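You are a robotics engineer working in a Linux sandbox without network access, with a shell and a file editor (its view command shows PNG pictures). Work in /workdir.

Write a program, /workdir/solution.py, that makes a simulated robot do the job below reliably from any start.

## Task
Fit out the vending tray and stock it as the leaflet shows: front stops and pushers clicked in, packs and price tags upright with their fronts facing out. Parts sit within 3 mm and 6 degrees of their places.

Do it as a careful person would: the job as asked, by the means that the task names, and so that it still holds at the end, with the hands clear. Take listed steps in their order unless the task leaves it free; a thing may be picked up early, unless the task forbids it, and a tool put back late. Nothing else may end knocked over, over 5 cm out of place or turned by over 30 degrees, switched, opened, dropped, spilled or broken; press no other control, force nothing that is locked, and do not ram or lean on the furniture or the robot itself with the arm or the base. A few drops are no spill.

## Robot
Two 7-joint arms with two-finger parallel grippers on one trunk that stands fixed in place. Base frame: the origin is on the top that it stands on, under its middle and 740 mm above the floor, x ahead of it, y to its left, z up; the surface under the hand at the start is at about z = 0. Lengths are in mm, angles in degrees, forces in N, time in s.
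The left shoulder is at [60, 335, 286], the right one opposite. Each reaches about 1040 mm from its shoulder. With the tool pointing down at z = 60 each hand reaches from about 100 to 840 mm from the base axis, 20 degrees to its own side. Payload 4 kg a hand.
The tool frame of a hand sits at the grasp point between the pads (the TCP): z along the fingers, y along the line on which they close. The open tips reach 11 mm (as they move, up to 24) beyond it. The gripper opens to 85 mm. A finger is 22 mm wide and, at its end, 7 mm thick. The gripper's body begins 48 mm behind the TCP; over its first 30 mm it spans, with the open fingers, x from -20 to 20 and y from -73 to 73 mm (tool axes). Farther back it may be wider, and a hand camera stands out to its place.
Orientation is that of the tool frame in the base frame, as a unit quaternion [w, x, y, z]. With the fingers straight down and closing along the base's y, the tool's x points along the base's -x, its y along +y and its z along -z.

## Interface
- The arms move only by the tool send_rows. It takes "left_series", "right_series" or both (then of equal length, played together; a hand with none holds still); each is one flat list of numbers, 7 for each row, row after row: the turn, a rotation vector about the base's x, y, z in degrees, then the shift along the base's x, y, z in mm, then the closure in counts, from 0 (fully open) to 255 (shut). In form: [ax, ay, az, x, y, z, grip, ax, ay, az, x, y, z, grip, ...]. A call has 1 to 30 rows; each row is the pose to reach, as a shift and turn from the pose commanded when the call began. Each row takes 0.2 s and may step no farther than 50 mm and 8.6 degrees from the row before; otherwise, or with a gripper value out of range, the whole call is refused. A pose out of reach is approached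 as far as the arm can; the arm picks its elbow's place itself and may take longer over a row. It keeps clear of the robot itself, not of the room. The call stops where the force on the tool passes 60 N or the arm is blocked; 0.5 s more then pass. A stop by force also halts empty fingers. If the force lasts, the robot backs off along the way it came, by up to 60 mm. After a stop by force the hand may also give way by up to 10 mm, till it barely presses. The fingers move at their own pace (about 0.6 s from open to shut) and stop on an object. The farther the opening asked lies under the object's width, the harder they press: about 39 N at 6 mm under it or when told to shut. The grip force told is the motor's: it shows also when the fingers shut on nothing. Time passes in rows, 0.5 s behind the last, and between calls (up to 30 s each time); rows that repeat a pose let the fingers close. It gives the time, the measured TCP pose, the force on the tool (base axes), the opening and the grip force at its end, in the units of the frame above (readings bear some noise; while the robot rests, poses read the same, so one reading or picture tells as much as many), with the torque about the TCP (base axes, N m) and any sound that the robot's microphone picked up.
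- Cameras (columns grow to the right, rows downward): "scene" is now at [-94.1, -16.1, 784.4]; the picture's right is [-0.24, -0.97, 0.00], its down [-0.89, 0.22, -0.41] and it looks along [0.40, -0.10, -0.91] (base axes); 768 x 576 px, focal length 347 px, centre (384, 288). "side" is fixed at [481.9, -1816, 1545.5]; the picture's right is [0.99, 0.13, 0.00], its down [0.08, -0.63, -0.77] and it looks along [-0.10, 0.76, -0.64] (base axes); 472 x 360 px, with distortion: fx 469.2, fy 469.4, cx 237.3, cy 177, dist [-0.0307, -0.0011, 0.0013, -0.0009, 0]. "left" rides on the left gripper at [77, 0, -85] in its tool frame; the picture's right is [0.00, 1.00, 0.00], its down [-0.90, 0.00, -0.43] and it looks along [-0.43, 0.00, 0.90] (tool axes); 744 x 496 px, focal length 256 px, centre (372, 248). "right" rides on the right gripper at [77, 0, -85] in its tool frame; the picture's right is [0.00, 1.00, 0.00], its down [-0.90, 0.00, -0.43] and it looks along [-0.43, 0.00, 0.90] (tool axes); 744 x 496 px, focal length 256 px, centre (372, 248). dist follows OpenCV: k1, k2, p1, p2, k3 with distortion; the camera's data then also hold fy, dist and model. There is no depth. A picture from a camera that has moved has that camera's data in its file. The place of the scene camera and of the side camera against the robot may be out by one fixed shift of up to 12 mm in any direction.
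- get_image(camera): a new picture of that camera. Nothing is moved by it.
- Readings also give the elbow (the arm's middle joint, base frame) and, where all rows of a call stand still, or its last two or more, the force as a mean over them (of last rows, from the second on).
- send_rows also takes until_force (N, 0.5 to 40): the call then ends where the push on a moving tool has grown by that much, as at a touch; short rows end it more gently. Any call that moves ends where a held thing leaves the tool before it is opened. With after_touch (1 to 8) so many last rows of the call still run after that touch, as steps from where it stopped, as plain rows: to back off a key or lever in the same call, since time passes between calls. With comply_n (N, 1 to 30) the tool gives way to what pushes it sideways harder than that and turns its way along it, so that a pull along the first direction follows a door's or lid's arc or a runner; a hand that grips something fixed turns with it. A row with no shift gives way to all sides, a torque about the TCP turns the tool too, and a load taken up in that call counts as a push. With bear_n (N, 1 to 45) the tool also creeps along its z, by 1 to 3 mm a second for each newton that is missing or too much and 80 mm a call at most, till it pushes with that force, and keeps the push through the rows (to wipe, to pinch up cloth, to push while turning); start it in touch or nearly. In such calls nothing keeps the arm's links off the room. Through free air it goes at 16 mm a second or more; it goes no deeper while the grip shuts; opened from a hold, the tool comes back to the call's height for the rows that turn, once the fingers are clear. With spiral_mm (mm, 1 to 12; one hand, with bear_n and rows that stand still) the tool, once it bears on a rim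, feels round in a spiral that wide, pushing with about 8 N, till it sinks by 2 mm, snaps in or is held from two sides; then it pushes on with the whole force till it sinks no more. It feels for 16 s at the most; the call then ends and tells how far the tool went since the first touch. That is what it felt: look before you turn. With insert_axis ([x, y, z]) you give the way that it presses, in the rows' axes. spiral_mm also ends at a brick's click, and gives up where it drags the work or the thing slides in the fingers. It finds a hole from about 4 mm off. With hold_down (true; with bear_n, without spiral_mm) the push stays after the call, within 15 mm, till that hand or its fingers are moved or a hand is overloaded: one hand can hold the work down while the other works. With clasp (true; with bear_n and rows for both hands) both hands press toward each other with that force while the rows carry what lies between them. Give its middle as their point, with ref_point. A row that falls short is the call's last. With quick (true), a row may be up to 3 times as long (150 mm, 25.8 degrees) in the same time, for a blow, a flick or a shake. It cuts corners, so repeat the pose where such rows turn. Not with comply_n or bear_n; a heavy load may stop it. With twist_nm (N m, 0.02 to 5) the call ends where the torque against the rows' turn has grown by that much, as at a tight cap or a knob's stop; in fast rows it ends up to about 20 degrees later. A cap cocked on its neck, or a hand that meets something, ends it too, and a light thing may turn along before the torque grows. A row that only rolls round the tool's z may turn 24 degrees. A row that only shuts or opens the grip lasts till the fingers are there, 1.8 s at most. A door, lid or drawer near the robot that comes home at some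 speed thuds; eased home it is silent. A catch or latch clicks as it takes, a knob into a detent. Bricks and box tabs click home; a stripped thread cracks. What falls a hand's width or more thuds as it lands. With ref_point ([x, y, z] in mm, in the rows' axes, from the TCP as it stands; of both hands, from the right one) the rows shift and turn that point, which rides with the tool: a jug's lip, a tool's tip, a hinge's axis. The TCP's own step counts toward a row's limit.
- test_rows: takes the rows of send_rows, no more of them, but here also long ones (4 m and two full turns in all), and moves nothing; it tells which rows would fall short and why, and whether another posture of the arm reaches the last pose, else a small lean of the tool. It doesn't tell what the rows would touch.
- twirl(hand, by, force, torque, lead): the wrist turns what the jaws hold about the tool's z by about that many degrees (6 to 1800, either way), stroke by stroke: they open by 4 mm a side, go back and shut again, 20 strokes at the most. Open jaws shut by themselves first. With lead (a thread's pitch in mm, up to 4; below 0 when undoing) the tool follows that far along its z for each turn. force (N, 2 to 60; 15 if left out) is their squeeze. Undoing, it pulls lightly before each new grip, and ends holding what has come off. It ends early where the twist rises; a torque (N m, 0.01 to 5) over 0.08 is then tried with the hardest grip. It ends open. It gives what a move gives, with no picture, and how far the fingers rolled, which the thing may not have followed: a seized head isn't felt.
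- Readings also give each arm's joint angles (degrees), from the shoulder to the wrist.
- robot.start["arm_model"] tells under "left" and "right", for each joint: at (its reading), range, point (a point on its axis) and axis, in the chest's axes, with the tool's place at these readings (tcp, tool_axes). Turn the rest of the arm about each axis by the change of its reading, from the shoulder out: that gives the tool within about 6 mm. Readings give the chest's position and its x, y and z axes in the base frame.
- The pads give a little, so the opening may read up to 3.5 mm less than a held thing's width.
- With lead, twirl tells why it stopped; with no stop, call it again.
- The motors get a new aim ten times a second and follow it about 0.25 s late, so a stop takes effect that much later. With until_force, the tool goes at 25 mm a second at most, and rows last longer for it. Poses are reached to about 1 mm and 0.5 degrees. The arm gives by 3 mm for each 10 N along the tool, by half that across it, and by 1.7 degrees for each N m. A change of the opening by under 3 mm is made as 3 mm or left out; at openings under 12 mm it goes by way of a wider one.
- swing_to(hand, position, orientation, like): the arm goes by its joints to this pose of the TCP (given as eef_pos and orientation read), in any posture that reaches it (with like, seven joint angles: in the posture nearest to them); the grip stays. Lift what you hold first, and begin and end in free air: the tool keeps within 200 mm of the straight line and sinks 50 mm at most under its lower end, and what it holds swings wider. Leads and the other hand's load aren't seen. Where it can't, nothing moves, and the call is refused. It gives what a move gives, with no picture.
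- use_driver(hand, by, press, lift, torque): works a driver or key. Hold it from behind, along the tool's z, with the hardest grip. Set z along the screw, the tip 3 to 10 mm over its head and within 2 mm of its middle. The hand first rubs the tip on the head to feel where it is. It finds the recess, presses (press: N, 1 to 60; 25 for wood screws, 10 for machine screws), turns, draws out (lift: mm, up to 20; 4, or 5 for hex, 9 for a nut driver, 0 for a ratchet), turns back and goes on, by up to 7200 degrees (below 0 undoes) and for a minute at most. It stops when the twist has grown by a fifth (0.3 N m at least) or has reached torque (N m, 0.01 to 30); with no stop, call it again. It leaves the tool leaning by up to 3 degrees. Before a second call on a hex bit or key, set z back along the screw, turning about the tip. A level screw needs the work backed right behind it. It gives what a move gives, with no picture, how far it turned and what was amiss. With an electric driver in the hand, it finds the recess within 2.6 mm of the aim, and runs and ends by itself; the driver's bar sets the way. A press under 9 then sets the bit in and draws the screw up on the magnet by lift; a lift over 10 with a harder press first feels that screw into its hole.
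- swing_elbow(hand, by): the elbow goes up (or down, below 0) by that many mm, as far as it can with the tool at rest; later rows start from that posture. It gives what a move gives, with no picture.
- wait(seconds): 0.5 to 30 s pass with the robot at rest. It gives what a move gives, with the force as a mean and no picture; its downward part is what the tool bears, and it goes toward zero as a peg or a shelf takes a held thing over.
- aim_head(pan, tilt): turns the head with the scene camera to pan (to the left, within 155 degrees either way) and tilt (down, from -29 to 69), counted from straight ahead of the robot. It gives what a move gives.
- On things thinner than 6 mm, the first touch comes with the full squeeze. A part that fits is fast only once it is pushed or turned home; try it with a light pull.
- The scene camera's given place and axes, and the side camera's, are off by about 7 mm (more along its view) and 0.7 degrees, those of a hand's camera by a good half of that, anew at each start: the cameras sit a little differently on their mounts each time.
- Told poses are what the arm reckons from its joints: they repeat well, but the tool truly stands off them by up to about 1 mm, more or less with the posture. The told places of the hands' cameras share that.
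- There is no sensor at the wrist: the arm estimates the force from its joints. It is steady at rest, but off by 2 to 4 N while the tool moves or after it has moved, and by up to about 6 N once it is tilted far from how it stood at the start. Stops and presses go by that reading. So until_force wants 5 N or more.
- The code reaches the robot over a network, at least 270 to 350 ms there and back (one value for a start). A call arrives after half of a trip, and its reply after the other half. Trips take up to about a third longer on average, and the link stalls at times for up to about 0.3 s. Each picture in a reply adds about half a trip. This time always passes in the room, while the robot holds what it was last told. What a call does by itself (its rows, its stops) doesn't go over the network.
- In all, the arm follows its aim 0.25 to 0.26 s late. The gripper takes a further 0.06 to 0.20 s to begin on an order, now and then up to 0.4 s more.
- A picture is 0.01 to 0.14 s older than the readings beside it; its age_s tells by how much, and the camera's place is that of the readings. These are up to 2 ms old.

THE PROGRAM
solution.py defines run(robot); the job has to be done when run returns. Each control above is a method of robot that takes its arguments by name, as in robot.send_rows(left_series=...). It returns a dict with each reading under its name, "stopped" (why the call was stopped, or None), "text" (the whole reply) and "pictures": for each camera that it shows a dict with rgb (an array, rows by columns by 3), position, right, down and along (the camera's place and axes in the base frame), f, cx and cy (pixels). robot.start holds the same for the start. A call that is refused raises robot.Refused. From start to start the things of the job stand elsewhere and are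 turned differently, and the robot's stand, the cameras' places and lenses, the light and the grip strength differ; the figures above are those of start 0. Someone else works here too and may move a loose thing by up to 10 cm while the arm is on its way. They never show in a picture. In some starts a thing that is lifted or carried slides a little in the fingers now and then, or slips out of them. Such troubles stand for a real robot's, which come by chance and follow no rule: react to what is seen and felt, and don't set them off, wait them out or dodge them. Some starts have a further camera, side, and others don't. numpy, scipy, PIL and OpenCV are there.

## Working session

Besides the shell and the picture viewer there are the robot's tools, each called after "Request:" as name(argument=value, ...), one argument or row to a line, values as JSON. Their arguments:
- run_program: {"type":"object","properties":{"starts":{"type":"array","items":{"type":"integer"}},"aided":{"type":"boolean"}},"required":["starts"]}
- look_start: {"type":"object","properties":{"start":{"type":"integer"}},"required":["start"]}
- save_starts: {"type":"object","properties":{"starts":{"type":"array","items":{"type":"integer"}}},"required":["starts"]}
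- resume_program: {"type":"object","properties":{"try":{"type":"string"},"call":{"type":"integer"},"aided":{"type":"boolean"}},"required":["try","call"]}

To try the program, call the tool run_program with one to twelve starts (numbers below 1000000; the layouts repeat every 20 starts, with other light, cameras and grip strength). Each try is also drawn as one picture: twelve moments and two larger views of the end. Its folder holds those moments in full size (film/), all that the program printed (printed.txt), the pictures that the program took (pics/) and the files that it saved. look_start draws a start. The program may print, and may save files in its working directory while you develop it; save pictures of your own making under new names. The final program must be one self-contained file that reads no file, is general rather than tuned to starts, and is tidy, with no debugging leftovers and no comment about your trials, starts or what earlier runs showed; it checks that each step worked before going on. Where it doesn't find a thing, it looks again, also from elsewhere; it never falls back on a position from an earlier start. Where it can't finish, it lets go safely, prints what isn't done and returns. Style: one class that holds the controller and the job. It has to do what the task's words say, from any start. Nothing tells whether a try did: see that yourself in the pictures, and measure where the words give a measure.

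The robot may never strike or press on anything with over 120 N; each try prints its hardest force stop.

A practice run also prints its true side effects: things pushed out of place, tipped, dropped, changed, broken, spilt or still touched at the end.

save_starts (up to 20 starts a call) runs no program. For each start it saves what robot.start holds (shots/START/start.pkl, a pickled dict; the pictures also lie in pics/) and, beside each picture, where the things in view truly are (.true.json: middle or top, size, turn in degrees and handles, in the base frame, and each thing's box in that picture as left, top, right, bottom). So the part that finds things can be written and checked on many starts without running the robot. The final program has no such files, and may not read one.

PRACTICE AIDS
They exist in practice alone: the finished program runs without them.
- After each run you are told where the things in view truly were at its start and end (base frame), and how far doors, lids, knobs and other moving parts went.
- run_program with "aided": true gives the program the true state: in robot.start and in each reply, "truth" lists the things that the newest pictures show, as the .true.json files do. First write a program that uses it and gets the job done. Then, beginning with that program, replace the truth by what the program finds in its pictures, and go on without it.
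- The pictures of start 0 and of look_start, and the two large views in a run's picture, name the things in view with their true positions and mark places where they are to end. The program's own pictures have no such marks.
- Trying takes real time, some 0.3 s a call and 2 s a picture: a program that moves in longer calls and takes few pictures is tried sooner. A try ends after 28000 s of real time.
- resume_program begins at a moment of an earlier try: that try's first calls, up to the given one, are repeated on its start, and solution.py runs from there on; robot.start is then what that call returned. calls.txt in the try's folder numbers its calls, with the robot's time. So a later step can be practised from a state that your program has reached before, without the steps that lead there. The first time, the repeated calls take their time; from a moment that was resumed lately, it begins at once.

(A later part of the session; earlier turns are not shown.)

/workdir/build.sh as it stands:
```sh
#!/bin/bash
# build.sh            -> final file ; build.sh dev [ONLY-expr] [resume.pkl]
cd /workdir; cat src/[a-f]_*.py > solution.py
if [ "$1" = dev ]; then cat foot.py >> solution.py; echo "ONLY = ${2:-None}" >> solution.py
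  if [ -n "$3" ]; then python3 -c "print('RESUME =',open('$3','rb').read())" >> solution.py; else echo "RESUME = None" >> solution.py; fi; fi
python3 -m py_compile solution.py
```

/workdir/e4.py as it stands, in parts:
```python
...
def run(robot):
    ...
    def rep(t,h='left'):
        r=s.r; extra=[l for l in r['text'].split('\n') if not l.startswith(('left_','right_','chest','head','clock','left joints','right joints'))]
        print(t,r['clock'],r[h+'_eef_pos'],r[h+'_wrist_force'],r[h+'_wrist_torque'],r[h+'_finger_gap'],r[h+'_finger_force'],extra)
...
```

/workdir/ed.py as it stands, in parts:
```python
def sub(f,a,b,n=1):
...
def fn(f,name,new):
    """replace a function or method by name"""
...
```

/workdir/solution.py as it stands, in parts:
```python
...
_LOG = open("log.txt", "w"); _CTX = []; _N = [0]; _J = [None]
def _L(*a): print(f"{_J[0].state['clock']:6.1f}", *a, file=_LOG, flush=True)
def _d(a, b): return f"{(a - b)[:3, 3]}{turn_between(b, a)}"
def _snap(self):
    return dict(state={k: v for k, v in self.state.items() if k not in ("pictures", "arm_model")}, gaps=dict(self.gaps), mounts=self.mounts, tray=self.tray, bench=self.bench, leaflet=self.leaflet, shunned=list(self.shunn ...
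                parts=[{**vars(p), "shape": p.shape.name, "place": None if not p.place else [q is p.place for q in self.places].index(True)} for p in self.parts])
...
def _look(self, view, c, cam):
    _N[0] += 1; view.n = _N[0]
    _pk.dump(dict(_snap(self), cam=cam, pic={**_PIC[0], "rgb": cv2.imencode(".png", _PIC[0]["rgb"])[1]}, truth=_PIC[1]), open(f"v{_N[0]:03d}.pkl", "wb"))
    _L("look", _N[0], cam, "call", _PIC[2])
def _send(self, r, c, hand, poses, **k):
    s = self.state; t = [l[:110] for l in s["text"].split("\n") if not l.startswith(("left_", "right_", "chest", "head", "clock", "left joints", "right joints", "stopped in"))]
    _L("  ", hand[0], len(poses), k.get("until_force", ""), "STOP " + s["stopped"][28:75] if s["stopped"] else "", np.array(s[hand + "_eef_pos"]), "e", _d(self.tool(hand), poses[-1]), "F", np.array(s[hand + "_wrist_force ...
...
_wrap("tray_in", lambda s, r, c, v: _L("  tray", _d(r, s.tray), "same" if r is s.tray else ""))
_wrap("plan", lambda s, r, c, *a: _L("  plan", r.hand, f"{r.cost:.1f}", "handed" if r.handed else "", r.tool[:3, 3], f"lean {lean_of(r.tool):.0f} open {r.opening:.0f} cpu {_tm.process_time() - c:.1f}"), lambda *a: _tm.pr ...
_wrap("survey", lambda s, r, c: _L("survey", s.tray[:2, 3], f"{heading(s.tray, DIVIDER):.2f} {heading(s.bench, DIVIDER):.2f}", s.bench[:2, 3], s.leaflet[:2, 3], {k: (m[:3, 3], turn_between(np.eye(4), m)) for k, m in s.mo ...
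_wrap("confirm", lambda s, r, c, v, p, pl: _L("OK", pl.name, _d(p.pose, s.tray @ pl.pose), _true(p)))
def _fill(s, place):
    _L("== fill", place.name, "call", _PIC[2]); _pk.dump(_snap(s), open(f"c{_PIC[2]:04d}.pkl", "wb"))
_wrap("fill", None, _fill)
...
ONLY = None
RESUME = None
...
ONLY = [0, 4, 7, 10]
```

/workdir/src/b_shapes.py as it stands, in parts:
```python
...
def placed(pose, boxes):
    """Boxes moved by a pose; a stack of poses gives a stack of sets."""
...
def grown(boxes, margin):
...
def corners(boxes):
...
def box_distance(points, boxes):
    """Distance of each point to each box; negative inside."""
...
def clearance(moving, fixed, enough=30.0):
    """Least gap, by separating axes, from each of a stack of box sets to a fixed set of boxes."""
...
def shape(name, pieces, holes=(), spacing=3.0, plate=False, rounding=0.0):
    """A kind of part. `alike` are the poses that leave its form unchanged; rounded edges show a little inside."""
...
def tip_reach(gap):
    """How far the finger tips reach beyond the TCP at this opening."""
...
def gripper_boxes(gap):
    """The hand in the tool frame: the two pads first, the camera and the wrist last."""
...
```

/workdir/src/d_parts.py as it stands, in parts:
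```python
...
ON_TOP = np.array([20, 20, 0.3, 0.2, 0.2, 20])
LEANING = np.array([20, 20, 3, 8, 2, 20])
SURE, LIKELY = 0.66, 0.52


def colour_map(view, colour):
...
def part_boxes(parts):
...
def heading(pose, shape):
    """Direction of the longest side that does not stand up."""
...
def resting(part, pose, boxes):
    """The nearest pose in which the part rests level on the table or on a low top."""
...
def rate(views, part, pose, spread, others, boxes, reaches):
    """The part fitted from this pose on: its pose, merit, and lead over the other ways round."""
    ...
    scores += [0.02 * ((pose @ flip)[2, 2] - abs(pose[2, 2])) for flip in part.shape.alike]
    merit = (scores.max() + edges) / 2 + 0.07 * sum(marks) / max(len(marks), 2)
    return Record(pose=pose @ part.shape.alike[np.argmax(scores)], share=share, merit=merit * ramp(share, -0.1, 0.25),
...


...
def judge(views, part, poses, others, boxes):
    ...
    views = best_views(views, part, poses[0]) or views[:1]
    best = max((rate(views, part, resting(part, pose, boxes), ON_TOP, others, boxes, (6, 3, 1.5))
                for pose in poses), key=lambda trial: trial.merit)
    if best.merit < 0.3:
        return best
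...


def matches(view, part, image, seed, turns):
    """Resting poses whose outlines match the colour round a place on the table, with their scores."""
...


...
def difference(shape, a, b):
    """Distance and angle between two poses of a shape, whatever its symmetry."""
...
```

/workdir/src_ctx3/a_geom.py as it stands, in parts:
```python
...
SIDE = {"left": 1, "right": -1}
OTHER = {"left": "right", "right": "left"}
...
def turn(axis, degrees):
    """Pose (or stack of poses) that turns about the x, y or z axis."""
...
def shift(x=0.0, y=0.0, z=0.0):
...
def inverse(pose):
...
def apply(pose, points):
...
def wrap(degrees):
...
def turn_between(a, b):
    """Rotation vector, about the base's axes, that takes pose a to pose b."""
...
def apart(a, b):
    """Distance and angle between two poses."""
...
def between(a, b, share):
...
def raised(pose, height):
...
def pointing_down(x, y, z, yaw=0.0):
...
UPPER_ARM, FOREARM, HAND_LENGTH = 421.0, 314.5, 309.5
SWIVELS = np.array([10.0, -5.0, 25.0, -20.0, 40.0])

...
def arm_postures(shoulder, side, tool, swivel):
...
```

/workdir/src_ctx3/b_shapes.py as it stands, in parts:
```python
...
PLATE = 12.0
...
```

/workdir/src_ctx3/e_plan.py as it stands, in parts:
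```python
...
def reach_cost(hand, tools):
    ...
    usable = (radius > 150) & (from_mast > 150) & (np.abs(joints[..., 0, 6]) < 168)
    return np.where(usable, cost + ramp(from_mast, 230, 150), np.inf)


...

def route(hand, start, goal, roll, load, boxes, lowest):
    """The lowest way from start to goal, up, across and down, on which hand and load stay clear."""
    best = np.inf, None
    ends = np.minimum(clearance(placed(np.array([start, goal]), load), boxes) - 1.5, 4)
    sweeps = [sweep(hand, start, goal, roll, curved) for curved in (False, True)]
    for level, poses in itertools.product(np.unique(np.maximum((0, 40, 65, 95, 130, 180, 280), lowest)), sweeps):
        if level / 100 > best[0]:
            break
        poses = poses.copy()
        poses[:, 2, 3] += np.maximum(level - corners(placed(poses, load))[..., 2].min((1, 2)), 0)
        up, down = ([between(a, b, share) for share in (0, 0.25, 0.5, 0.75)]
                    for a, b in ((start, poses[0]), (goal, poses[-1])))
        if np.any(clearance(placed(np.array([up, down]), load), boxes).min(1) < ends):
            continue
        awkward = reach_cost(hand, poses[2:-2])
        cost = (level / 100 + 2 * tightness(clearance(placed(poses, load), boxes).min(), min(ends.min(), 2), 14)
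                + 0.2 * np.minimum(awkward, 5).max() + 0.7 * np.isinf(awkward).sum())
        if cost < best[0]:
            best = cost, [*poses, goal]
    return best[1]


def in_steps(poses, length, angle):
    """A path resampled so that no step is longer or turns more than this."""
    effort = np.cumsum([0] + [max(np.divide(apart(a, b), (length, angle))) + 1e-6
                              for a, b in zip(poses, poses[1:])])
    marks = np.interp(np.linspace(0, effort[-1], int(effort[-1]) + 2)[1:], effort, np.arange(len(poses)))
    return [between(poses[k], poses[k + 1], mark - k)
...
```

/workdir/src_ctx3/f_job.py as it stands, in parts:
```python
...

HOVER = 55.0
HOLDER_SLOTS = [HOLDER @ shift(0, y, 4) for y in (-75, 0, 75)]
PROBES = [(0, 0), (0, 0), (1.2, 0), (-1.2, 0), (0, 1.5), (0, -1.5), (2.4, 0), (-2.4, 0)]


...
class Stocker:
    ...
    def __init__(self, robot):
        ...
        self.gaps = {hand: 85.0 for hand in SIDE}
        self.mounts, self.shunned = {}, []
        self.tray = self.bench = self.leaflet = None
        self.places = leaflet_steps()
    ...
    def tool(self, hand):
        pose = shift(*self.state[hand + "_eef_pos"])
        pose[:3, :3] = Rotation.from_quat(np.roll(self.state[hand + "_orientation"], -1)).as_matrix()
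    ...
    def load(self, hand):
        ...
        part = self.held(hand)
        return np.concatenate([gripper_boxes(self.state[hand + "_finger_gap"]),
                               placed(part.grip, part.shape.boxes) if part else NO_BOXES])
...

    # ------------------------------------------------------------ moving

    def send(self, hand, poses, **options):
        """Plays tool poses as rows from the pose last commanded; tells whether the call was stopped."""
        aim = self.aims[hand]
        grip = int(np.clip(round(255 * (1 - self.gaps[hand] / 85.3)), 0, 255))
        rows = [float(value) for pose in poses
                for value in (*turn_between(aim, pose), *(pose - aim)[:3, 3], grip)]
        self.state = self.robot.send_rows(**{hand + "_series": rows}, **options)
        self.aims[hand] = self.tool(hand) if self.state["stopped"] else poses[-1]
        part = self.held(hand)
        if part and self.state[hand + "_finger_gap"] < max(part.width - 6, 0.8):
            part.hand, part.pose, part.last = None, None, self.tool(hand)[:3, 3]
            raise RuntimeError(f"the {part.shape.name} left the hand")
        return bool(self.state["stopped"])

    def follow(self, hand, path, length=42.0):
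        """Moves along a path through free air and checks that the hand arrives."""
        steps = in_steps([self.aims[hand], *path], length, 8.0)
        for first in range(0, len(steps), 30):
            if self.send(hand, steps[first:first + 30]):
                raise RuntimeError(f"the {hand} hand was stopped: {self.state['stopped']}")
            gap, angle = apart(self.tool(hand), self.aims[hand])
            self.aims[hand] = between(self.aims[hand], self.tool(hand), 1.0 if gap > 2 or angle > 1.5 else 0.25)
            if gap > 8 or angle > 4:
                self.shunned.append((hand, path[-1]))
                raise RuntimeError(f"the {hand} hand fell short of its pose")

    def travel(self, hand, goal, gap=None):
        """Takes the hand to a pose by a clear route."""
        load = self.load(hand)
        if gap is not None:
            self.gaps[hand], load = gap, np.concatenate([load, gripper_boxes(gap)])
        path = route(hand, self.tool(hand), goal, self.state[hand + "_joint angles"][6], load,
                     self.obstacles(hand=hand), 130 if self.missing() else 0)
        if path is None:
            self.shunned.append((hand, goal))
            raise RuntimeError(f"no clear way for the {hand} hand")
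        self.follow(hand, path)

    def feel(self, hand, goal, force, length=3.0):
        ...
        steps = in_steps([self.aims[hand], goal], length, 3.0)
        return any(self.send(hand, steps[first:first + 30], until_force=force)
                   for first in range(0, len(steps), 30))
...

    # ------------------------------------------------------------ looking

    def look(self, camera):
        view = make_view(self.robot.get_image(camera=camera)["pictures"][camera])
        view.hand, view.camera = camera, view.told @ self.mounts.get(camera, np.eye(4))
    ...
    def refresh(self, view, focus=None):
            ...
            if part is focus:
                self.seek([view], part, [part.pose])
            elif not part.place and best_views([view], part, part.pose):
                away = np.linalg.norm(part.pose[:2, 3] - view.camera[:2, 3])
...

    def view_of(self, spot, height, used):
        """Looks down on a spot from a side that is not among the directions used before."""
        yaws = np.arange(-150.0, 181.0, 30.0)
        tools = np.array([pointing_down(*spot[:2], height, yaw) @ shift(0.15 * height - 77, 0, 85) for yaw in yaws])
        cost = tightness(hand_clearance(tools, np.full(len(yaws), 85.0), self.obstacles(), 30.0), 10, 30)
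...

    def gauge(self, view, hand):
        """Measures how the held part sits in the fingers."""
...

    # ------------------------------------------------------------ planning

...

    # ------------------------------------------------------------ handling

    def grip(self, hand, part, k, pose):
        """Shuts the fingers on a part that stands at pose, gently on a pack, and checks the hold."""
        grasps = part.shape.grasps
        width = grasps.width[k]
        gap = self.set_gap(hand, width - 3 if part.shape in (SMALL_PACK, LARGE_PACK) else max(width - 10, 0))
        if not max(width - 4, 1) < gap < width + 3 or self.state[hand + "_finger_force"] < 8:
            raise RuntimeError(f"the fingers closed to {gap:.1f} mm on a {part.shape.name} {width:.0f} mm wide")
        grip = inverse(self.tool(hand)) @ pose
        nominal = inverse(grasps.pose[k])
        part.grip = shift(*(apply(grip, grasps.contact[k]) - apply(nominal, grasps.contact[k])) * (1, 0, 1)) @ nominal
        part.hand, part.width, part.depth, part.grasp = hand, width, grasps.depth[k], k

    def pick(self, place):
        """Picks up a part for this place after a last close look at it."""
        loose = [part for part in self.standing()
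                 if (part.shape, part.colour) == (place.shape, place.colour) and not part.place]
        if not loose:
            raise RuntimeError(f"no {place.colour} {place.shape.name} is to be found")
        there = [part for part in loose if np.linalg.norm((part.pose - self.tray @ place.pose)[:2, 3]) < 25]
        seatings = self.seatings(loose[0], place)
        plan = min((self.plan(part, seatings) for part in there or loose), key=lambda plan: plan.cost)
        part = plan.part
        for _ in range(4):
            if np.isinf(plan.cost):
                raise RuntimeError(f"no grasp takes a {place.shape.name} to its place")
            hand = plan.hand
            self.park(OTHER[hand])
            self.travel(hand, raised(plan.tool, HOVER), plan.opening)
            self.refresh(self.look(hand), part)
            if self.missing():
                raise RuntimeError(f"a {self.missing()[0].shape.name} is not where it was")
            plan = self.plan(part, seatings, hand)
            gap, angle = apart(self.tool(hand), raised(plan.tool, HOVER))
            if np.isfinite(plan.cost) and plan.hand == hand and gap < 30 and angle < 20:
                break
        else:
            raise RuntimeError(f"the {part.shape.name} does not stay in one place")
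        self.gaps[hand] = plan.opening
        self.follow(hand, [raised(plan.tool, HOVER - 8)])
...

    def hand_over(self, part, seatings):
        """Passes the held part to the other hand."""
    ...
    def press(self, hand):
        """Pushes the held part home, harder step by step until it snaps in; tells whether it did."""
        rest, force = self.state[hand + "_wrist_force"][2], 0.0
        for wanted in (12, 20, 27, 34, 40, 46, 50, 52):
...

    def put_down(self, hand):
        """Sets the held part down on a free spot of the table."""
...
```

View /workdir/pics/a.png

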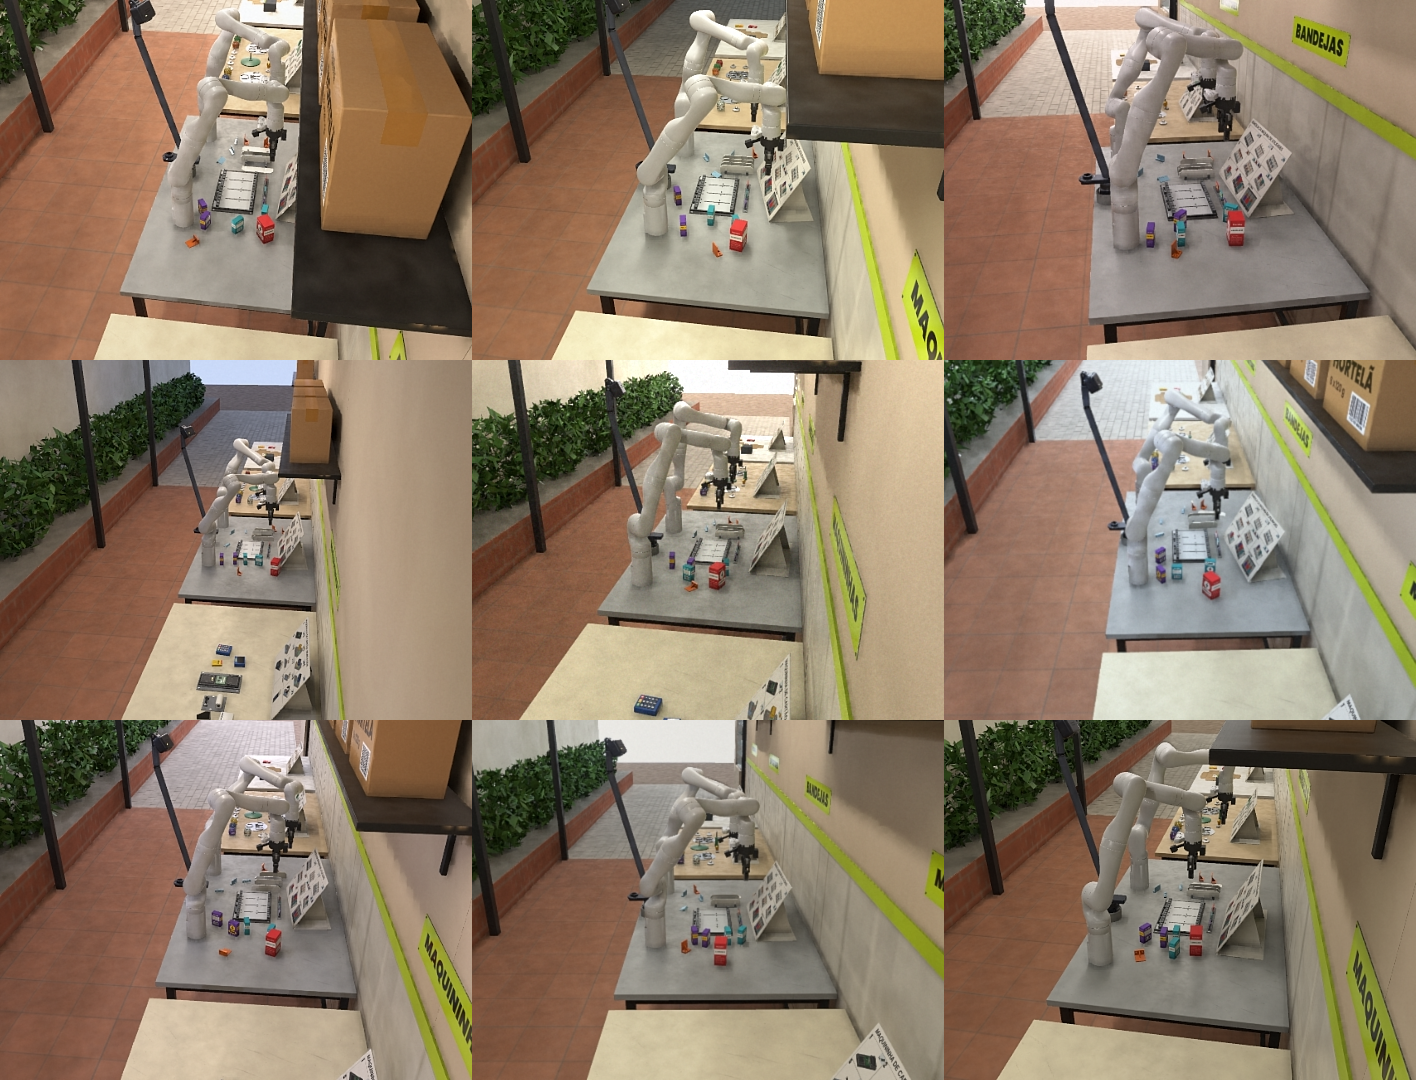

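```bash
cd /workdir && export OMP_NUM_THREADS=1; grep -h "left the hand" -B1 runs/009_start2/log.txt | head -2 | cut -c1-330; python3 - <<'E'
from ed import *
sub('d','0.07 * sum(marks)','0.1 * sum(marks)')
sub('a','SWIVELS = np.array([10.0, -5.0, 25.0, -20.0, 40.0])','SWIVELS = np.array([10.0, -5.0, 25.0, -20.0, 40.0, 55.0])')
sub('e','''    return np.where(usable, cost + ramp(from_mast, 230, 150), np.inf)''','''    straight_wrist = ramp(joints[..., 5].min(-1), 24, 8)
    return np.where(usable, cost + ramp(from_mast, 230, 150) + 2 * straight_wrist, np.inf)''')
fn('e','route','''
def route(hand, start, goal, roll, load, boxes, lowest):
    """Rows for the lowest way from start to goal, up, across and down, on which hand and load stay clear.
    Only the boxes that are close at either end may be passed closely."""
    ends = np.array([clearance(placed(np.array([start, goal]), load), box[None], 6.0) for box in boxes])
    if ends[:, 1].min() < -1:
        return []
    boxes, best = grown(boxes, ends.min(1, keepdims=True) - 6), (np.inf, [])
    sweeps = [sweep(hand, start, goal, roll, curved) for curved in (False, True)]
    for level, poses in itertools.product(np.unique(np.maximum((0, 40, 65, 95, 130, 180, 280), lowest)), sweeps):
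        if level / 100 > best[0]:
            break
        poses = poses.copy()
        poses[:, 2, 3] += np.maximum(level - corners(placed(poses, load))[..., 2].min((1, 2)), 0)
        legs = [start, poses[0]], poses, [poses[-1], goal]
        upright = [between(*leg, share) for leg in legs[::2] for share in np.linspace(0, 1, 6)]
        awkward = reach_cost(hand, poses[2:-2])
        cost = (level / 100 + tightness(clearance(placed(poses, load), boxes).min(), 4.5, 20)
                + 0.2 * np.minimum(awkward, 5).max() + 0.7 * np.isinf(awkward).sum())
        if cost < best[0] and clearance(placed(np.array(upright), load), boxes).min() > 4.5:
            best = cost, legs
    rows = []
    for leg in best[1]:
        if max(apart(leg[0], leg[-1])) > 0.5:
            rows += rows[-1:] + in_steps(leg, 42.0, 8.0)
    return rows
''')
sub('d','''LEANING = np.array([20, 20, 3, 8, 2, 20])
''','''LEANING = np.array([20, 20, 3, 8, 2, 20])
AT_SEAT = np.array([2, 2, 0.3, 0.5, 0.5, 2])
ASKEW = np.array([6, 6, 6, 12, 12, 8])
''')
sub('d','''    best = max((rate(views, part, resting(part, pose, boxes), ON_TOP, others, boxes, (6, 3, 1.5))
                for pose in poses), key=lambda trial: trial.merit)
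''','''    trials = [rate(views, part, resting(part, pose, boxes), ON_TOP, others, boxes, (6, 3, 1.5)) for pose in poses]
    best = max(trials, key=lambda trial: trial.merit + 0.03 * (trial is trials[0]))
''')
sub('d','def matches(view, part, image, seed, turns):','''def seat_fit(views, part, seat, others, boxes):
    """The fit of a part that should be in this seat: square in it unless the pictures clearly differ."""
    square = rate(views, part, seat, AT_SEAT, others, boxes, (4, 2.5, 1.5))
    askew = rate(views, part, seat, ASKEW, others, boxes, (9, 6, 3, 1.5))
    return askew if askew.merit > square.merit + 0.1 else square


def matches(view, part, image, seed, turns):''')
s=open('src/f_job.py').read()
head=s[:s.index('    # ------------------------------------------------------------ moving')]
looking=s[s.index('    # ------------------------------------------------------------ looking'):s.index('    def gauge(')]
planning=s[s.index('    # ------------------------------------------------------------ planning'):s.index('    # ------------------------------------------------------------ handling')]
moving='''    # ------------------------------------------------------------ moving

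    def send(self, hand, poses, **options):
        """Plays tool poses as rows from the pose last commanded; tells whether the call was stopped."""
        aim = self.aims[hand]
        grip = int(np.clip(round(255 * (1 - self.gaps[hand] / 85.3)), 0, 255))
        rows = [float(value) for pose in poses
                for value in (*turn_between(aim, pose), *(pose - aim)[:3, 3], grip)]
        self.state = self.robot.send_rows(**{hand + "_series": rows}, **options)
        self.aims[hand] = self.tool(hand) if self.state["stopped"] else poses[-1]
        self.snapped |= "snap" in self.state["text"]
        for holder, part in zip(SIDE, map(self.held, SIDE)):
            if part and (self.state[holder + "_finger_gap"] < max(part.width - 6, 0.8)
                         or self.state[holder + "_finger_force"] < 4):
                part.hand, part.pose, part.last = None, None, self.tool(holder)[:3, 3]
                raise RuntimeError(f"the {part.shape.name} left the hand")
        return bool(self.state["stopped"])

    def follow(self, hand, rows):
        """Moves through free air and checks that the hand arrives."""
        for first in range(0, len(rows), 30):
            if self.send(hand, rows[first:first + 30]):
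                raise RuntimeError(f"the {hand} hand was stopped: {self.state['stopped']}")
            gap, angle = apart(self.tool(hand), self.aims[hand])
            self.aims[hand] = between(self.aims[hand], self.tool(hand), 1.0 if gap > 2 or angle > 1.5 else 0.25)
            if gap > 8 or angle > 4:
                self.shunned.append((hand, rows[-1]))
                self.wound.add(hand)
                raise RuntimeError(f"the {hand} hand fell short of its pose")

    def glide(self, hand, goal):
        self.follow(hand, in_steps([self.aims[hand], goal], 15.0, 8.0))

    def travel(self, hand, goal, gap=None, low=False):
        """Takes the hand to a pose by a clear route: above all the parts, or low among the known ones."""
        if hand in self.wound or self.state[hand + "_joint angles"][5] < 0:
            self.unwind(hand)
        load = self.load(hand)
        if gap is not None:
            self.gaps[hand], load = gap, np.concatenate([load, gripper_boxes(gap)])
        if max(apart(self.tool(hand), goal)) < 10:
            return self.glide(hand, goal)
        rows = route(hand, self.tool(hand), goal, self.state[hand + "_joint angles"][6], load,
                     self.obstacles(hand=hand), 0 if low and not self.missing() else CRUISE)
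        if not rows:
            self.shunned.append((hand, goal))
            raise RuntimeError(f"no clear way for the {hand} hand")
        self.follow(hand, rows)

    def feel(self, hand, goal, force, length=3.0):
        """Moves straight toward a pose until the hand meets something; tells whether it did."""
        steps = in_steps([self.aims[hand], goal], length, 3.0)
        return any(self.send(hand, steps[first:first + 30], until_force=force)
                   for first in range(0, len(steps), 30))

    def set_gap(self, hand, gap):
        self.gaps[hand] = gap
        self.send(hand, [self.aims[hand]] * 2)
        return self.state[hand + "_finger_gap"]

    def park(self, hand):
        """Takes a hand out of the other's way."""
        if apart(self.tool(hand), PARKED[hand])[0] > 20:
            self.travel(hand, PARKED[hand])

    def unwind(self, hand):
        """Swings an arm whose wrist has flipped or met a joint's end back into its usual posture."""
        self.wound.discard(hand)
        here, goal = self.tool(hand), PARKED[hand]
        self.feel(hand, raised(here, max(300 - here[2, 3], 0)), 15, 6.0)
        self.aims[hand] = self.tool(hand)
        if self.tool(hand)[2, 3] > 200:
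            self.state = self.robot.swing_to(
                hand=hand, position=goal[:3, 3].tolist(),
                orientation=np.roll(Rotation.from_matrix(goal[:3, :3]).as_quat(), 1).tolist(),
                like=arm_postures(SHOULDERS[hand], SIDE[hand], goal, SWIVELS[0])[0].tolist())
            self.aims[hand] = self.tool(hand)

'''
track='''    def read_print(self, part):
        """Looks at a printed part's faces until it is sure which one is the front."""
        facing = np.degrees(np.arctan2(part.pose[1, 0], part.pose[0, 0]))
        used = [facing + 90, facing - 90]
        for _ in range(3):
            if part.prints and part.pose is not None and part.lead < 4:
                for view in self.view_of(part.last, 250, used, 0.45):
                    self.refresh(view, part)

    def track_tray(self, view):
        """Measures the tray anew in a close view, as it has some play in its frame."""
        held = [placed(self.tool(hand), self.load(hand)[len(gripper_boxes(0)):]) for hand in SIDE]
        boxes = np.concatenate([part_boxes(self.standing()), self.fixtures(), *held])
        pose, _, count = fit_lines(view, STRIPES, self.tray, np.array([2, 2, 0.01, 0.01, 0.01, 0.4]), boxes, (5, 3, 2))
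        if count >= 12:
            self.tray = shift(*pose[:2, 3]) @ turn("z", heading(pose, DIVIDER))
            for place in self.places:
                if place.part:
                    place.part.pose = self.tray @ place.pose

    def fault(self, view, part, place):
        """What this view shows to be wrong with a part in its place, if anything."""
        seat = self.tray @ place.pose
        found = seat_fit([view], part, seat, self.standing(part), self.fixtures())
        gap, angle = difference(part.shape, found.pose, seat)
        if found.share < 0.3:
            return None
        if found.merit < 0.45:
            return "is not in its place"
        if gap > 2.5 or angle > 4.5:
            return f"is off by {gap:.1f} mm and {angle:.1f} degrees"
        if part.prints and found.lead > 6 and apart(found.pose, seat)[1] > 90:
            return "faces the wrong way"
        return None

'''
handling='''    # ------------------------------------------------------------ handling

    def approach(self, plan, seatings):
        """Brings a hand over a part, looking first from above everything and then from close by."""
        part, close = plan.part, False
        for _ in range(6):
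            if np.isinf(plan.cost):
                raise RuntimeError(f"the {part.shape.name} cannot be grasped where it is")
            height = HOVER if close else max(HOVER, CRUISE + 25 - plan.tool[2, 3])
            self.park(OTHER[plan.hand])
            self.travel(plan.hand, raised(plan.tool, height), plan.opening, close)
            self.refresh(self.look(plan.hand), part)
            if height == HOVER and not self.missing():
                self.read_print(part)
            if self.missing():
                raise RuntimeError(f"a {self.missing()[0].shape.name} is not where it was")
            plan = self.plan(part, seatings, plan.hand)
            gap, angle = apart(self.tool(plan.hand), raised(plan.tool, height))
            close = np.isfinite(plan.cost) and gap < 30 and angle < 20
            if close and height == HOVER:
                return plan
        raise RuntimeError(f"the {part.shape.name} does not stay in one place")

    def grip(self, hand, part, k, pose):
        """Shuts the fingers on a part that stands at pose, gently on a pack, and checks the hold."""
        grasps = part.shape.grasps
        width, opening = grasps.width[k], self.gaps[hand]
        gap = self.set_gap(hand, width - 3 if part.shape in (SMALL_PACK, LARGE_PACK) else max(width - 10, 0))
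        if not max(width - 4, 1) < gap < width + 1.8 or self.state[hand + "_finger_force"] < 8:
            self.set_gap(hand, opening)
            raise RuntimeError(f"the fingers closed to {gap:.1f} mm on a {part.shape.name} {width:.0f} mm wide")
        grip = inverse(self.tool(hand)) @ pose
        nominal = inverse(grasps.pose[k])
        part.grip = shift(*(apply(grip, grasps.contact[k]) - apply(nominal, grasps.contact[k])) * (1, 0, 1)) @ nominal
        part.hand, part.width, part.grasp = hand, width, k

    def pick(self, plan, seatings):
        """Picks a part up; gives the plan as it stands after the close look."""
        plan = self.approach(plan, seatings)
        hand, grasps = plan.hand, plan.part.shape.grasps
        self.travel(hand, raised(plan.tool, HOVER - 4), plan.opening, True)
        try:
            if grasps.depth[plan.grasp] < 8:
                self.feel(hand, raised(plan.tool, 14), 9)
                self.feel(hand, raised(plan.tool, -5), 7, 2.0)
                spare = tip_reach(grasps.width[plan.grasp]) - tip_reach(plan.opening) - 0.5
                self.glide(hand, raised(self.tool(hand), max(spare, 0)))
            else:
                self.feel(hand, plan.tool, 9, 4.0)
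            if (self.tool(hand) - plan.tool)[2, 3] > 3.5:
                raise RuntimeError("the fingers met something on their way down")
            self.grip(hand, plan.part, plan.grasp, plan.pose)
        except RuntimeError:
            self.shunned.append((hand, plan.tool))
            raise
        self.glide(hand, raised(self.tool(hand), 45))
        return plan

    def hand_over(self, part, seatings):
        """Passes the held part to the other hand."""
        giver, taker, grasps, width = part.hand, OTHER[part.hand], part.shape.grasps, part.width
        way = self.transfer(part, giver, inverse(part.grip), width, seatings)
        if np.isinf(way.cost):
            raise RuntimeError(f"the {part.shape.name} cannot be handed over as it is held")
        self.travel(giver, way.meeting @ inverse(part.grip), low=True)
        pose = self.tool(giver) @ part.grip
        goal = pose @ grasps.pose[way.grasp]
        self.travel(taker, goal @ shift(z=-60), min(grasps.width[way.grasp] + 16, 85))
        try:
            self.glide(taker, goal @ shift(z=-30))
            if self.feel(taker, goal, 9):
                raise RuntimeError("the taking hand met something")
            self.grip(taker, part, way.grasp, pose)
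        except RuntimeError:
            self.glide(taker, goal @ shift(z=-80))
            raise
        self.set_gap(giver, min(width + 12, 85))
        self.glide(giver, self.tool(giver) @ shift(z=-70))
        self.park(giver)

    def let_go(self, hand):
        part = self.held(hand)
        part.hand, part.pose = None, self.tool(hand) @ part.grip
        part.last = part.pose[:3, 3]
        self.set_gap(hand, min(part.width + 8, 85))
        self.glide(hand, raised(self.tool(hand), 45))

    def put_down(self, hand):
        """Sets the held part down on a free spot of the table, upright if the grip allows it."""
        part, here = self.held(hand), self.tool(hand)
        ways = np.array([rest @ flip @ inverse(part.grip) for rest in part.shape.rests for flip in part.shape.alike])
        depth = -corners(placed(ways, gripper_boxes(part.width)))[..., 2].min((1, 2))
        way = ways[np.argmin(lean_of(ways) + 5 * np.maximum(depth, 0) - 25 * ((ways @ part.grip)[:, 2, 2] > 0.9))]
        tools = np.array([shift(x, y) @ turn("z", yaw) @ way for x in range(200, 561, 40)
                          for y in range(-520, 521, 40) for yaw in range(0, 360, 60)])
        spots = tools @ part.grip
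        cost = reach_cost(hand, tools) + self.shunning(hand, tools) + np.linalg.norm((tools - here)[:, :2, 3], axis=1) / 400
        cost += ramp(spots[:, 0, 3], 320, 200)
        boxes = self.obstacles(hand=hand)[1:]
        cost += tightness(clearance(placed(tools, self.load(hand)), boxes), 8, 30)
        cost += tightness(clearance(placed(spots, part.shape.boxes), boxes, 80.0), 10, 80)
        goal = tools[np.argmin(cost)]
        self.travel(hand, raised(goal, 20), low=True)
        self.feel(hand, raised(goal, -15), 7, 2.0)
        self.let_go(hand)

    def move_aside(self, parts):
        """Takes the first of these parts that can be grasped at all to a free spot of the table."""
        anyhow = {hand: (0.0, None) for hand in SIDE}
        for part in parts:
            plan = self.plan(part, anyhow)
            if np.isfinite(plan.cost):
                return self.put_down(self.pick(plan, anyhow).hand)
        raise RuntimeError(f"the {parts[0].shape.name} cannot be grasped where it is")

    def recover(self):
        """After a step has gone wrong: frees both hands and finds the parts again."""
        for hand in sorted(SIDE, key=lambda hand: bool(self.held(hand))):
            here = self.tool(hand)
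            if here[2, 3] < 140 and self.feel(hand, raised(here, 50), 14, 5.0) and self.held(hand):
                self.let_go(hand)
            if self.held(hand):
                self.park(OTHER[hand])
                self.put_down(hand)
        self.search()

    # ------------------------------------------------------------ seating

    def stir(self, hand, goal):
        """Rubs the held part round a widening spiral on what it rests on; tells whether it dropped."""
        top = (self.tool(hand) - goal)[2, 3]
        for arc in np.split(SPIRAL, 8):
            stopped = self.send(hand, [shift(spot.real, spot.imag, top - 3.5) @ goal for spot in arc])
            offset = (self.tool(hand) - goal)[:3, 3]
            if offset[2] < top - 1.6 or stopped or self.snapped:
                self.send(hand, [shift(*offset) @ goal])
                return not stopped
        self.send(hand, [raised(goal, top)] * 2)
        return False

    def lower(self, hand, goal, place):
        """Lowers the held part by feel; gives the height over its seat at which it comes to rest."""
        touched = self.feel(hand, raised(goal, place.entry), 8, 4.0)
        for _ in range(5):
            if not touched:
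                self.feel(hand, shift(*(self.aims[hand] - goal)[:2, 3], -5) @ goal, 7, 1.5 if place.entry < 30 else 3.0)
            seated = (self.tool(hand) - goal)[2, 3] < (2.6 if place.clicks else 4.5)
            if seated or self.snapped or not self.stir(hand, goal):
                break
            touched = False
        return (self.tool(hand) - goal)[2, 3]

    def press(self, hand, most):
        """Pushes down, harder step by step, until a part snaps in or the hand slides."""
        start, rest, force = self.tool(hand), self.state[hand + "_wrist_force"][2], 0.0
        for wanted in range(12, most + 1, 7):
            if self.snapped or (start - self.tool(hand))[2, 3] > 4:
                break
            aim = self.aims[hand]
            if self.send(hand, in_steps([aim, raised(aim, -0.45 * max(wanted - force, 1))], 3.0, 3.0)):
                break
            force = self.state[hand + "_wrist_force"][2] - rest
        self.send(hand, [shift(*(self.tool(hand) - self.aims[hand])[:3, 3]) @ self.aims[hand]])

    def thumb_in(self, hand, part, goal):
        """Presses on a part's top with the shut finger tips, which push harder than a pinch can."""
        on_top = raised(goal, PLATE + part.shape.size[2] + tip_reach(0) - goal[2, 3])
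        self.travel(hand, raised(on_top, 15), 0.0, True)
        self.feel(hand, raised(on_top, -5), 7, 1.5)
        self.press(hand, 54)
        self.glide(hand, raised(on_top, 30))

    def confirm(self, hand, part, place):
        """Checks from a little to one side that the part just let go sits in its place."""
        here = self.tool(hand)
        inward = np.sign((self.tray - here)[:3, 3] @ here[:3, 1])
        self.travel(hand, raised(here @ shift(y=45 * inward), 20), low=True)
        view = self.look(hand)
        self.track_tray(view)
        fault = self.fault(view, part, place)
        if fault:
            self.seek([view], part, [part.pose])
            raise RuntimeError(f"the {part.shape.name} {fault}")

    def seat(self, part, place, seatings):
        """Sets the held part in its place. One that clicks in counts as seated when the click is heard."""
        hand, self.snapped = part.hand, False
        target = seatings[hand][1][part.grasp] @ inverse(part.grip)
        self.travel(hand, raised(self.tray @ target, place.clear), low=True)
        self.track_tray(self.look(hand))
        goal = self.tray @ target
        self.glide(hand, raised(goal, place.clear - 2))
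        if self.lower(hand, goal, place) > 5 and not self.snapped:
            raise RuntimeError(f"the {part.shape.name} does not go into its place")
        if place.clicks:
            self.press(hand, 40)
        self.let_go(hand)
        if not (place.clicks and self.snapped):
            self.confirm(hand, part, place)
        if place.clicks and not self.snapped:
            self.thumb_in(hand, part, goal)
            if not self.snapped:
                raise RuntimeError(f"the {part.shape.name} does not click in")
        part.pose, part.place, place.part = self.tray @ place.pose, place, part

    # ------------------------------------------------------------ the leaflet's steps

    def loose(self):
        return [part for part in self.standing() if not part.place]

    def bring(self, place):
        """Seats the part that is easiest to bring to this place, after clearing what is in the way."""
        tray = placed(self.tray, TRAY_BOXES[1:2])
        for part in self.loose():
            if box_distance(apply(part.pose, part.shape.middle) * (1, 1, 0), tray) < 1:
                self.move_aside([part])
        parts = [part for part in self.loose() if (part.shape, part.colour) == (place.shape, place.colour)]
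        if not parts:
            raise RuntimeError(f"no {place.colour} {place.shape.name} is to be found")
        seatings = self.seatings(parts[0], place)
        plan = min((self.plan(part, seatings) for part in parts), key=lambda plan: plan.cost)
        if np.isinf(plan.cost):
            near = sorted(self.loose(), key=lambda part: apart(part.pose, plan.pose)[0])
            self.move_aside(near[:3])
            plan = self.plan(plan.part, seatings)
        plan = self.pick(plan, seatings)
        if plan.handed:
            self.hand_over(plan.part, seatings)
        self.seat(plan.part, place, seatings)

    def attempt(self, name, step, tries):
        """Tries a step anew after each setback; tells whether it worked."""
        for _ in range(tries):
            try:
                step()
                return True
            except (RuntimeError, self.robot.Refused) as setback:
                print(f"{name}: {setback}")
                self.upset = True
        return False

    def fill(self, place):
        if self.upset or self.missing():
            self.recover()
            self.upset = False
        self.bring(place)

    def inspect(self):
        """Looks the stocked tray over from two sides; a part that both show amiss gives up its place."""
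        views, used = [], [90.0, -90.0]
        for _ in range(2):
            views += self.view_of(apply(self.tray, (-40, 0, 0)), 290, used, 0.4)
        for view in views:
            self.track_tray(view)
        for place in self.places:
            faults = [self.fault(view, place.part, place) for view in views]
            if faults and all(faults) and not place.clicks:
                print(f"{place.name}: it {faults[0]}")
                part, place.part.place, place.part = place.part, None, None
                self.seek(views, part, [part.pose])

    def withdraw(self):
        """Sets down whatever is still held and takes both hands clear."""
        for hand in SIDE:
            if self.held(hand) and not self.attempt("Setting down", lambda: self.put_down(hand), 2) and self.held(hand):
                self.feel(hand, raised(self.tool(hand), -self.tool(hand)[2, 3]), 7)
                self.let_go(hand)
        for hand in SIDE:
            self.park(hand)

    def stock(self):
        """Fills the open places in the leaflet's order; tells whether all are filled."""
        return all(self.attempt(place.name, lambda: self.fill(place), 8) for place in self.places if not place.part)

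    def work(self):
        if self.attempt("Survey", self.survey, 3) and self.stock():
            self.attempt("Inspection", self.inspect, 2)
            self.stock()
        self.attempt("Withdrawing", self.withdraw, 4)
        undone = [place.name for place in self.places if not place.part]
        print("Not done: " + "; ".join(undone) if undone else "The tray is fitted out and stocked.")


def run(robot):
    Stocker(robot).work()
'''
open('src/f_job.py','w').write(head+moving+looking+track+planning+handling)
sub('f','HOVER = 55.0\n','HOVER, CRUISE = 55.0, 120.0\nPARKED = {hand: pointing_down(300, 620 * side, 300, 60 * side) for hand, side in SIDE.items()}\n')
sub('f','PROBES = [(0, 0), (0, 0), (1.2, 0), (-1.2, 0), (0, 1.5), (0, -1.5), (2.4, 0), (-2.4, 0)]\n','SPIRAL = np.array([radius * np.exp(2j * np.pi * radius) for radius in 0.62 * np.sqrt(np.arange(48))])\n')
sub('f','        self.mounts, self.shunned = {}, []\n','        self.mounts, self.shunned, self.wound = {}, [], set()\n        self.snapped = self.upset = False\n')
sub('f','''    def view_of(self, spot, height, used):''','''    def view_of(self, spot, height, used, slant=0.15):''')
sub('f','shift(0.15 * height - 77, 0, 85)','shift(slant * height - 77, 0, 85)')
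sub('f','''                self.seek([view], part, [part.pose])
            elif''','''                middle = shift(*apply(part.pose, part.shape.middle))
                self.seek([view], part, [part.pose, middle @ turn("z", 180) @ inverse(middle) @ part.pose])
            elif''')
E
cat > foot.py <<'E'


# ==== development logging (not part of the final program)
import pickle as _pk, time as _tm, traceback as _tb
np.set_printoptions(precision=1, suppress=True, linewidth=200)
_LOG = open("log.txt", "w"); _N = [0]; _J = [None]
def _L(*a): print(f"{_J[0].state['clock']:6.1f}", *a, file=_LOG, flush=True)
def _d(a, b): return f"{(a - b)[:3, 3]}{turn_between(b, a)}"
def _snap(self):
    return dict(state={k: v for k, v in self.state.items() if k not in ("pictures", "arm_model")}, gaps=dict(self.gaps), mounts=self.mounts, tray=self.tray, bench=self.bench, leaflet=self.leaflet, shunned=list(self.shunned),
                parts=[{**vars(p), "shape": p.shape.name, "place": None if not p.place else [q is p.place for q in self.places].index(True)} for p in self.parts])
def _wrap(name, after=None, before=None):
    f = getattr(Stocker, name)
    def g(self, *a, **k):
        _J[0] = self
        c = before(self, *a, **k) if before else None
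        try: r = f(self, *a, **k)
        except Exception as e:
            if not getattr(e, "told", 0): e.told = 1; _L("!!", name, e)
            raise
        if after: after(self, r, c, *a, **k)
        return r
    setattr(Stocker, name, g)
def _look(self, view, c, cam):
    _N[0] += 1; view.n = _N[0]
    _pk.dump(dict(_snap(self), cam=cam, pic={**_PIC[0], "rgb": cv2.imencode(".png", _PIC[0]["rgb"])[1]}, truth=_PIC[1]), open(f"v{_N[0]:03d}.pkl", "wb"))
    p = self.held(cam) if cam in SIDE else None
    _L("look", _N[0], cam, "call", _PIC[2], *(("HELD", _true(p, self.tool(cam) @ p.grip)) if p else ()))
def _send(self, r, c, hand, poses, **k):
    s = self.state; t = [l[:200] for l in s["text"].split("\n") if not l.startswith(("left_", "right_", "chest", "head", "clock", "left joints", "right joints", "stopped in"))]
    _L("  ", hand[0], len(poses), k.get("until_force", ""), "STOP " + s["stopped"][10:75] if s["stopped"] else "", np.array(s[hand + "_eef_pos"]), "e", _d(self.tool(hand), poses[-1]), "F", np.array(s[hand + "_wrist_force"]), "g", s[hand + "_finger_gap"], s[hand + "_finger_force"], *t)
def _true(part, pose=None):
    pose = part.pose if pose is None else pose
    c = apply(pose, part.shape.middle)
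    m = [t for t in _PIC[1] or [] if np.allclose(sorted(t["size"]), sorted(part.shape.size), atol=1.1) and np.linalg.norm(c - t["centre"]) < 25]
    m.sort(key=lambda t: np.linalg.norm(c - t["centre"]))
    return f"true-est {m[0]['centre'] - c} yaw {wrap(m[0]['yaw'] + 90 - np.degrees(np.arctan2(pose[1, 0], pose[0, 0]))):.0f} tilt {m[0]['tilt']}" if m else ""
def _note(self, r, c, part, f):
    _L("    note", part.colour, part.shape.name, apply(part.pose, part.shape.middle), f"t{np.degrees(np.arccos(np.clip(part.pose[2, 2], -1, 1))):.0f} m{f.merit:.2f} sh{f.share:.2f} L{f.lead:.0f}", _true(part))
_PIC = [None, None, 0]
_wrap("look", _look); _wrap("send", _send); _wrap("note", _note)
_wrap("track_tray", lambda s, r, c, v: _L("  tray", _d(s.tray, c), "same" if c is s.tray else ""), lambda s, v: s.tray)
_wrap("plan", lambda s, r, c, *a: _L("  plan", r.hand, f"{r.cost:.1f}", "handed" if r.handed else "", r.tool[:3, 3], f"lean {lean_of(r.tool):.0f} open {r.opening:.0f} cpu {_tm.process_time() - c:.1f}"), lambda *a: _tm.process_time())
_wrap("survey", lambda s, r, c: _L("survey", s.tray[:2, 3], f"{heading(s.tray, DIVIDER):.2f} {heading(s.bench, DIVIDER):.2f}", s.bench[:2, 3], s.leaflet[:2, 3], {k: (m[:3, 3], turn_between(np.eye(4), m)) for k, m in s.mounts.items()}, "missing", [p.shape.name for p in s.missing()]))
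_sf = seat_fit
def seat_fit(views, part, seat, *a):
    f = _sf(views, part, seat, *a)
    _L("  FIT", part.colour, part.shape.name, f"m{f.merit:.2f} sh{f.share:.2f} L{f.lead:.0f}", apply(f.pose - seat, part.shape.middle), f"{difference(part.shape, f.pose, seat)[1]:.1f}", _true(part, seat)); return f
_wrap("stir", lambda s, r, c, h, g: _L("  STIR", r, c[0], "->", (s.tool(h) - g)[:3, 3], f"{s.state['clock'] - c[1]:.0f}s"), lambda s, h, g: ((s.tool(h) - g)[:3, 3], s.state["clock"]))
_wrap("lower", lambda s, r, c, h, g, p: _L("  LOW", (s.tool(h) - g)[:3, 3]))
_wrap("seat", lambda s, r, c, p, pl, se: _L("OK", pl.name))
def _fill(s, place):
    _L("== fill", place.name, "call", _PIC[2]); _pk.dump(_snap(s), open(f"c{_PIC[2]:04d}.pkl", "wb"))
_wrap("fill", None, _fill)
for _n in ("hand_over", "recover", "put_down", "press", "thumb_in", "move_aside", "unwind", "inspect", "withdraw", "view_of"): _wrap(_n, None, lambda s, *a, _n=_n: _L("-", _n))
_wrap("pick"); _wrap("bring")
class _Proxy:
    def __init__(s, r): s._r = r; s.start = r.start; s.Refused = r.Refused
    def __getattr__(s, n):
        def g(**k):
            _PIC[2] += 1; r = getattr(s._r, n)(**k)
            if n == "get_image": _PIC[:2] = r["pictures"][k["camera"]], r.get("truth")
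            return r
        return g
def restore(job, c):
    S = {x.name: x for x in (DIVIDER, STOP, PUSHER, TAG, SMALL_PACK, LARGE_PACK)}
    for k in ("gaps", "mounts", "tray", "bench", "leaflet", "shunned"): setattr(job, k, c[k])
    for p, q in zip(job.parts, c["parts"]):
        vars(p).update(q, shape=S[q["shape"]], place=None if q["place"] is None else job.places[q["place"]])
        if p.place: p.place.part = p
def run(robot):
    job = Stocker(_Proxy(robot)); _J[0] = job
    if RESUME:
        restore(job, _pk.loads(RESUME)); job.survey = lambda: None
    if ONLY: job.stock = lambda: all(job.attempt(p.name, lambda: job.fill(p), 8) for p in [job.places[k] for k in ONLY] if not p.part) and False
    try: job.work()
    except Exception: _tb.print_exc(); _L(_tb.format_exc())
    print("cpu", round(_tm.process_time()), "clock", job.state["clock"])
E
./build.sh dev; cat dev.py | head -30; cat t3.py
```

```text
  96.6 - seat
  99.4 !! send the divider left the hand
import pickle,glob,json,time,sys
for f in sorted(glob.glob('/workdir/src/[a-f]_*.py')): exec(compile(open(f).read(),f,'exec'))
np.set_printoptions(precision=2,suppress=True,linewidth=170)
def tool_of(r,h):
    T=shift(*r[h+'_eef_pos']); T[:3,:3]=Rotation.from_quat(r[h+'_orientation'],scalar_first=True).as_matrix(); return T
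def hand_view(pic,r,h,name=''):
    v=make_view(pic); v.hand=h; v.name=name; v.tool=tool_of(r,h); v.raw=pic['rgb']; v.gap=r[h+'_finger_gap']
    v.screens=placed(v.tool,gripper_boxes(v.gap)[:-3]); v.blind=box_mask(v,grown(v.screens,4)); return v
def snapview(f,h):
    d=pickle.load(open(f,'rb')); return hand_view(d['pic'],d['r'],h,f.split('snap_')[1][:-4])
def calib(views,tray):
    S=[]
    for v in views:
        sc,p=match_tray(v,tray[:2,3],30,[np.degrees(np.arctan2(tray[1,0],tray[0,0]))],1.5)
        p,e,n=fit_lines(v,STRIPES,p,np.array([5,5,8,1,1,2.]),reaches=(7,4,2)); S.append((v,e)); v.q=(round(sc,2),n)
    return calibrate(S,tray)
def setcam(v,mounts):
    v.camera=v.told@mounts[v.hand]; v.blind=box_mask(v,grown(v.screens,1.5))
def draw_boxes(im,v,B,s=1,col=(0,255,0)):
    for c in corners(B):
        if ((c-v.camera[:3,3])@v.camera[:3,2]).min()<5: continue
        p=(project(v,c)+.5)*s-.5
        for i in range(8):
            for b in(1,2,4):
                if not i&b: cv2.line(im,tuple(np.int32(p[i]*8).tolist()),tuple(np.int32(p[i|b]*8).tolist()),col,1,cv2.LINE_AA,3)
def big(v,s): return cv2.resize(np.ascontiguousarray(v.raw[:,:,::-1]),None,fx=s,fy=s,interpolation=cv2.INTER_CUBIC)
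def sheet(ims,cols,name='a'):
    h=max(i.shape[0] for i in ims); w=max(i.shape[1] for i in ims); W=np.zeros((h*((len(ims)+cols-1)//cols),w*cols,3),np.uint8)
    for k,i in enumerate(ims): W[(k//cols)*h:(k//cols)*h+i.shape[0],(k%cols)*w:(k%cols)*w+i.shape[1]]=i
    cv2.imwrite(f'/workdir/pics/{name}.png',W)
from sv import *
print([(s.name,len(s.grasps.pose)) for s in (DIVIDER,STOP,PUSHER,TAG,SMALL_PACK,LARGE_PACK)])
for s in map(int,sys.argv[1:]):
    f,tray,m=CAL[s]; d=pickle.load(open(f,'rb')); F=pickle.load(open(f'/tmp/found{s}.pkl','rb'))
    J=Stocker(Record(start=d['start'])); J.tray=tray; J.bench=shift(*tray[:2,3]); J.leaflet=F.pop()
    for a,b,P in F:
        p=[p for p in J.parts if p.pose is None and (p.shape.name,p.colour)==(a,b)][0]; p.pose=P
    txt=f'{s}:'; t0=time.time()
    for pl in J.places:
        loose=[p for p in J.standing() if (p.shape,p.colour)==(pl.shape,pl.colour) and not p.place]
        if not loose: txt+=' --'; continue
        se=J.seatings(loose[0],pl); plan=min((J.plan(p,se) for p in loose),key=lambda x:x.cost)
        txt+=f" {pl.shape.name[0]}{pl.shape.name[1]}:{plan.hand[0]}{'H' if plan.handed else ''}{plan.cost:.1f}"+(f"/{lean_of(plan.tool):.0f}" if lean_of(plan.tool)>12 else '')
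        if np.isinf(plan.cost): txt+=str(plan.part.pose[:2,3].round())
        plan.part.pose=tray@pl.pose; plan.part.place=pl
    print(txt,f'{time.time()-t0:.0f}s',flush=True)
```

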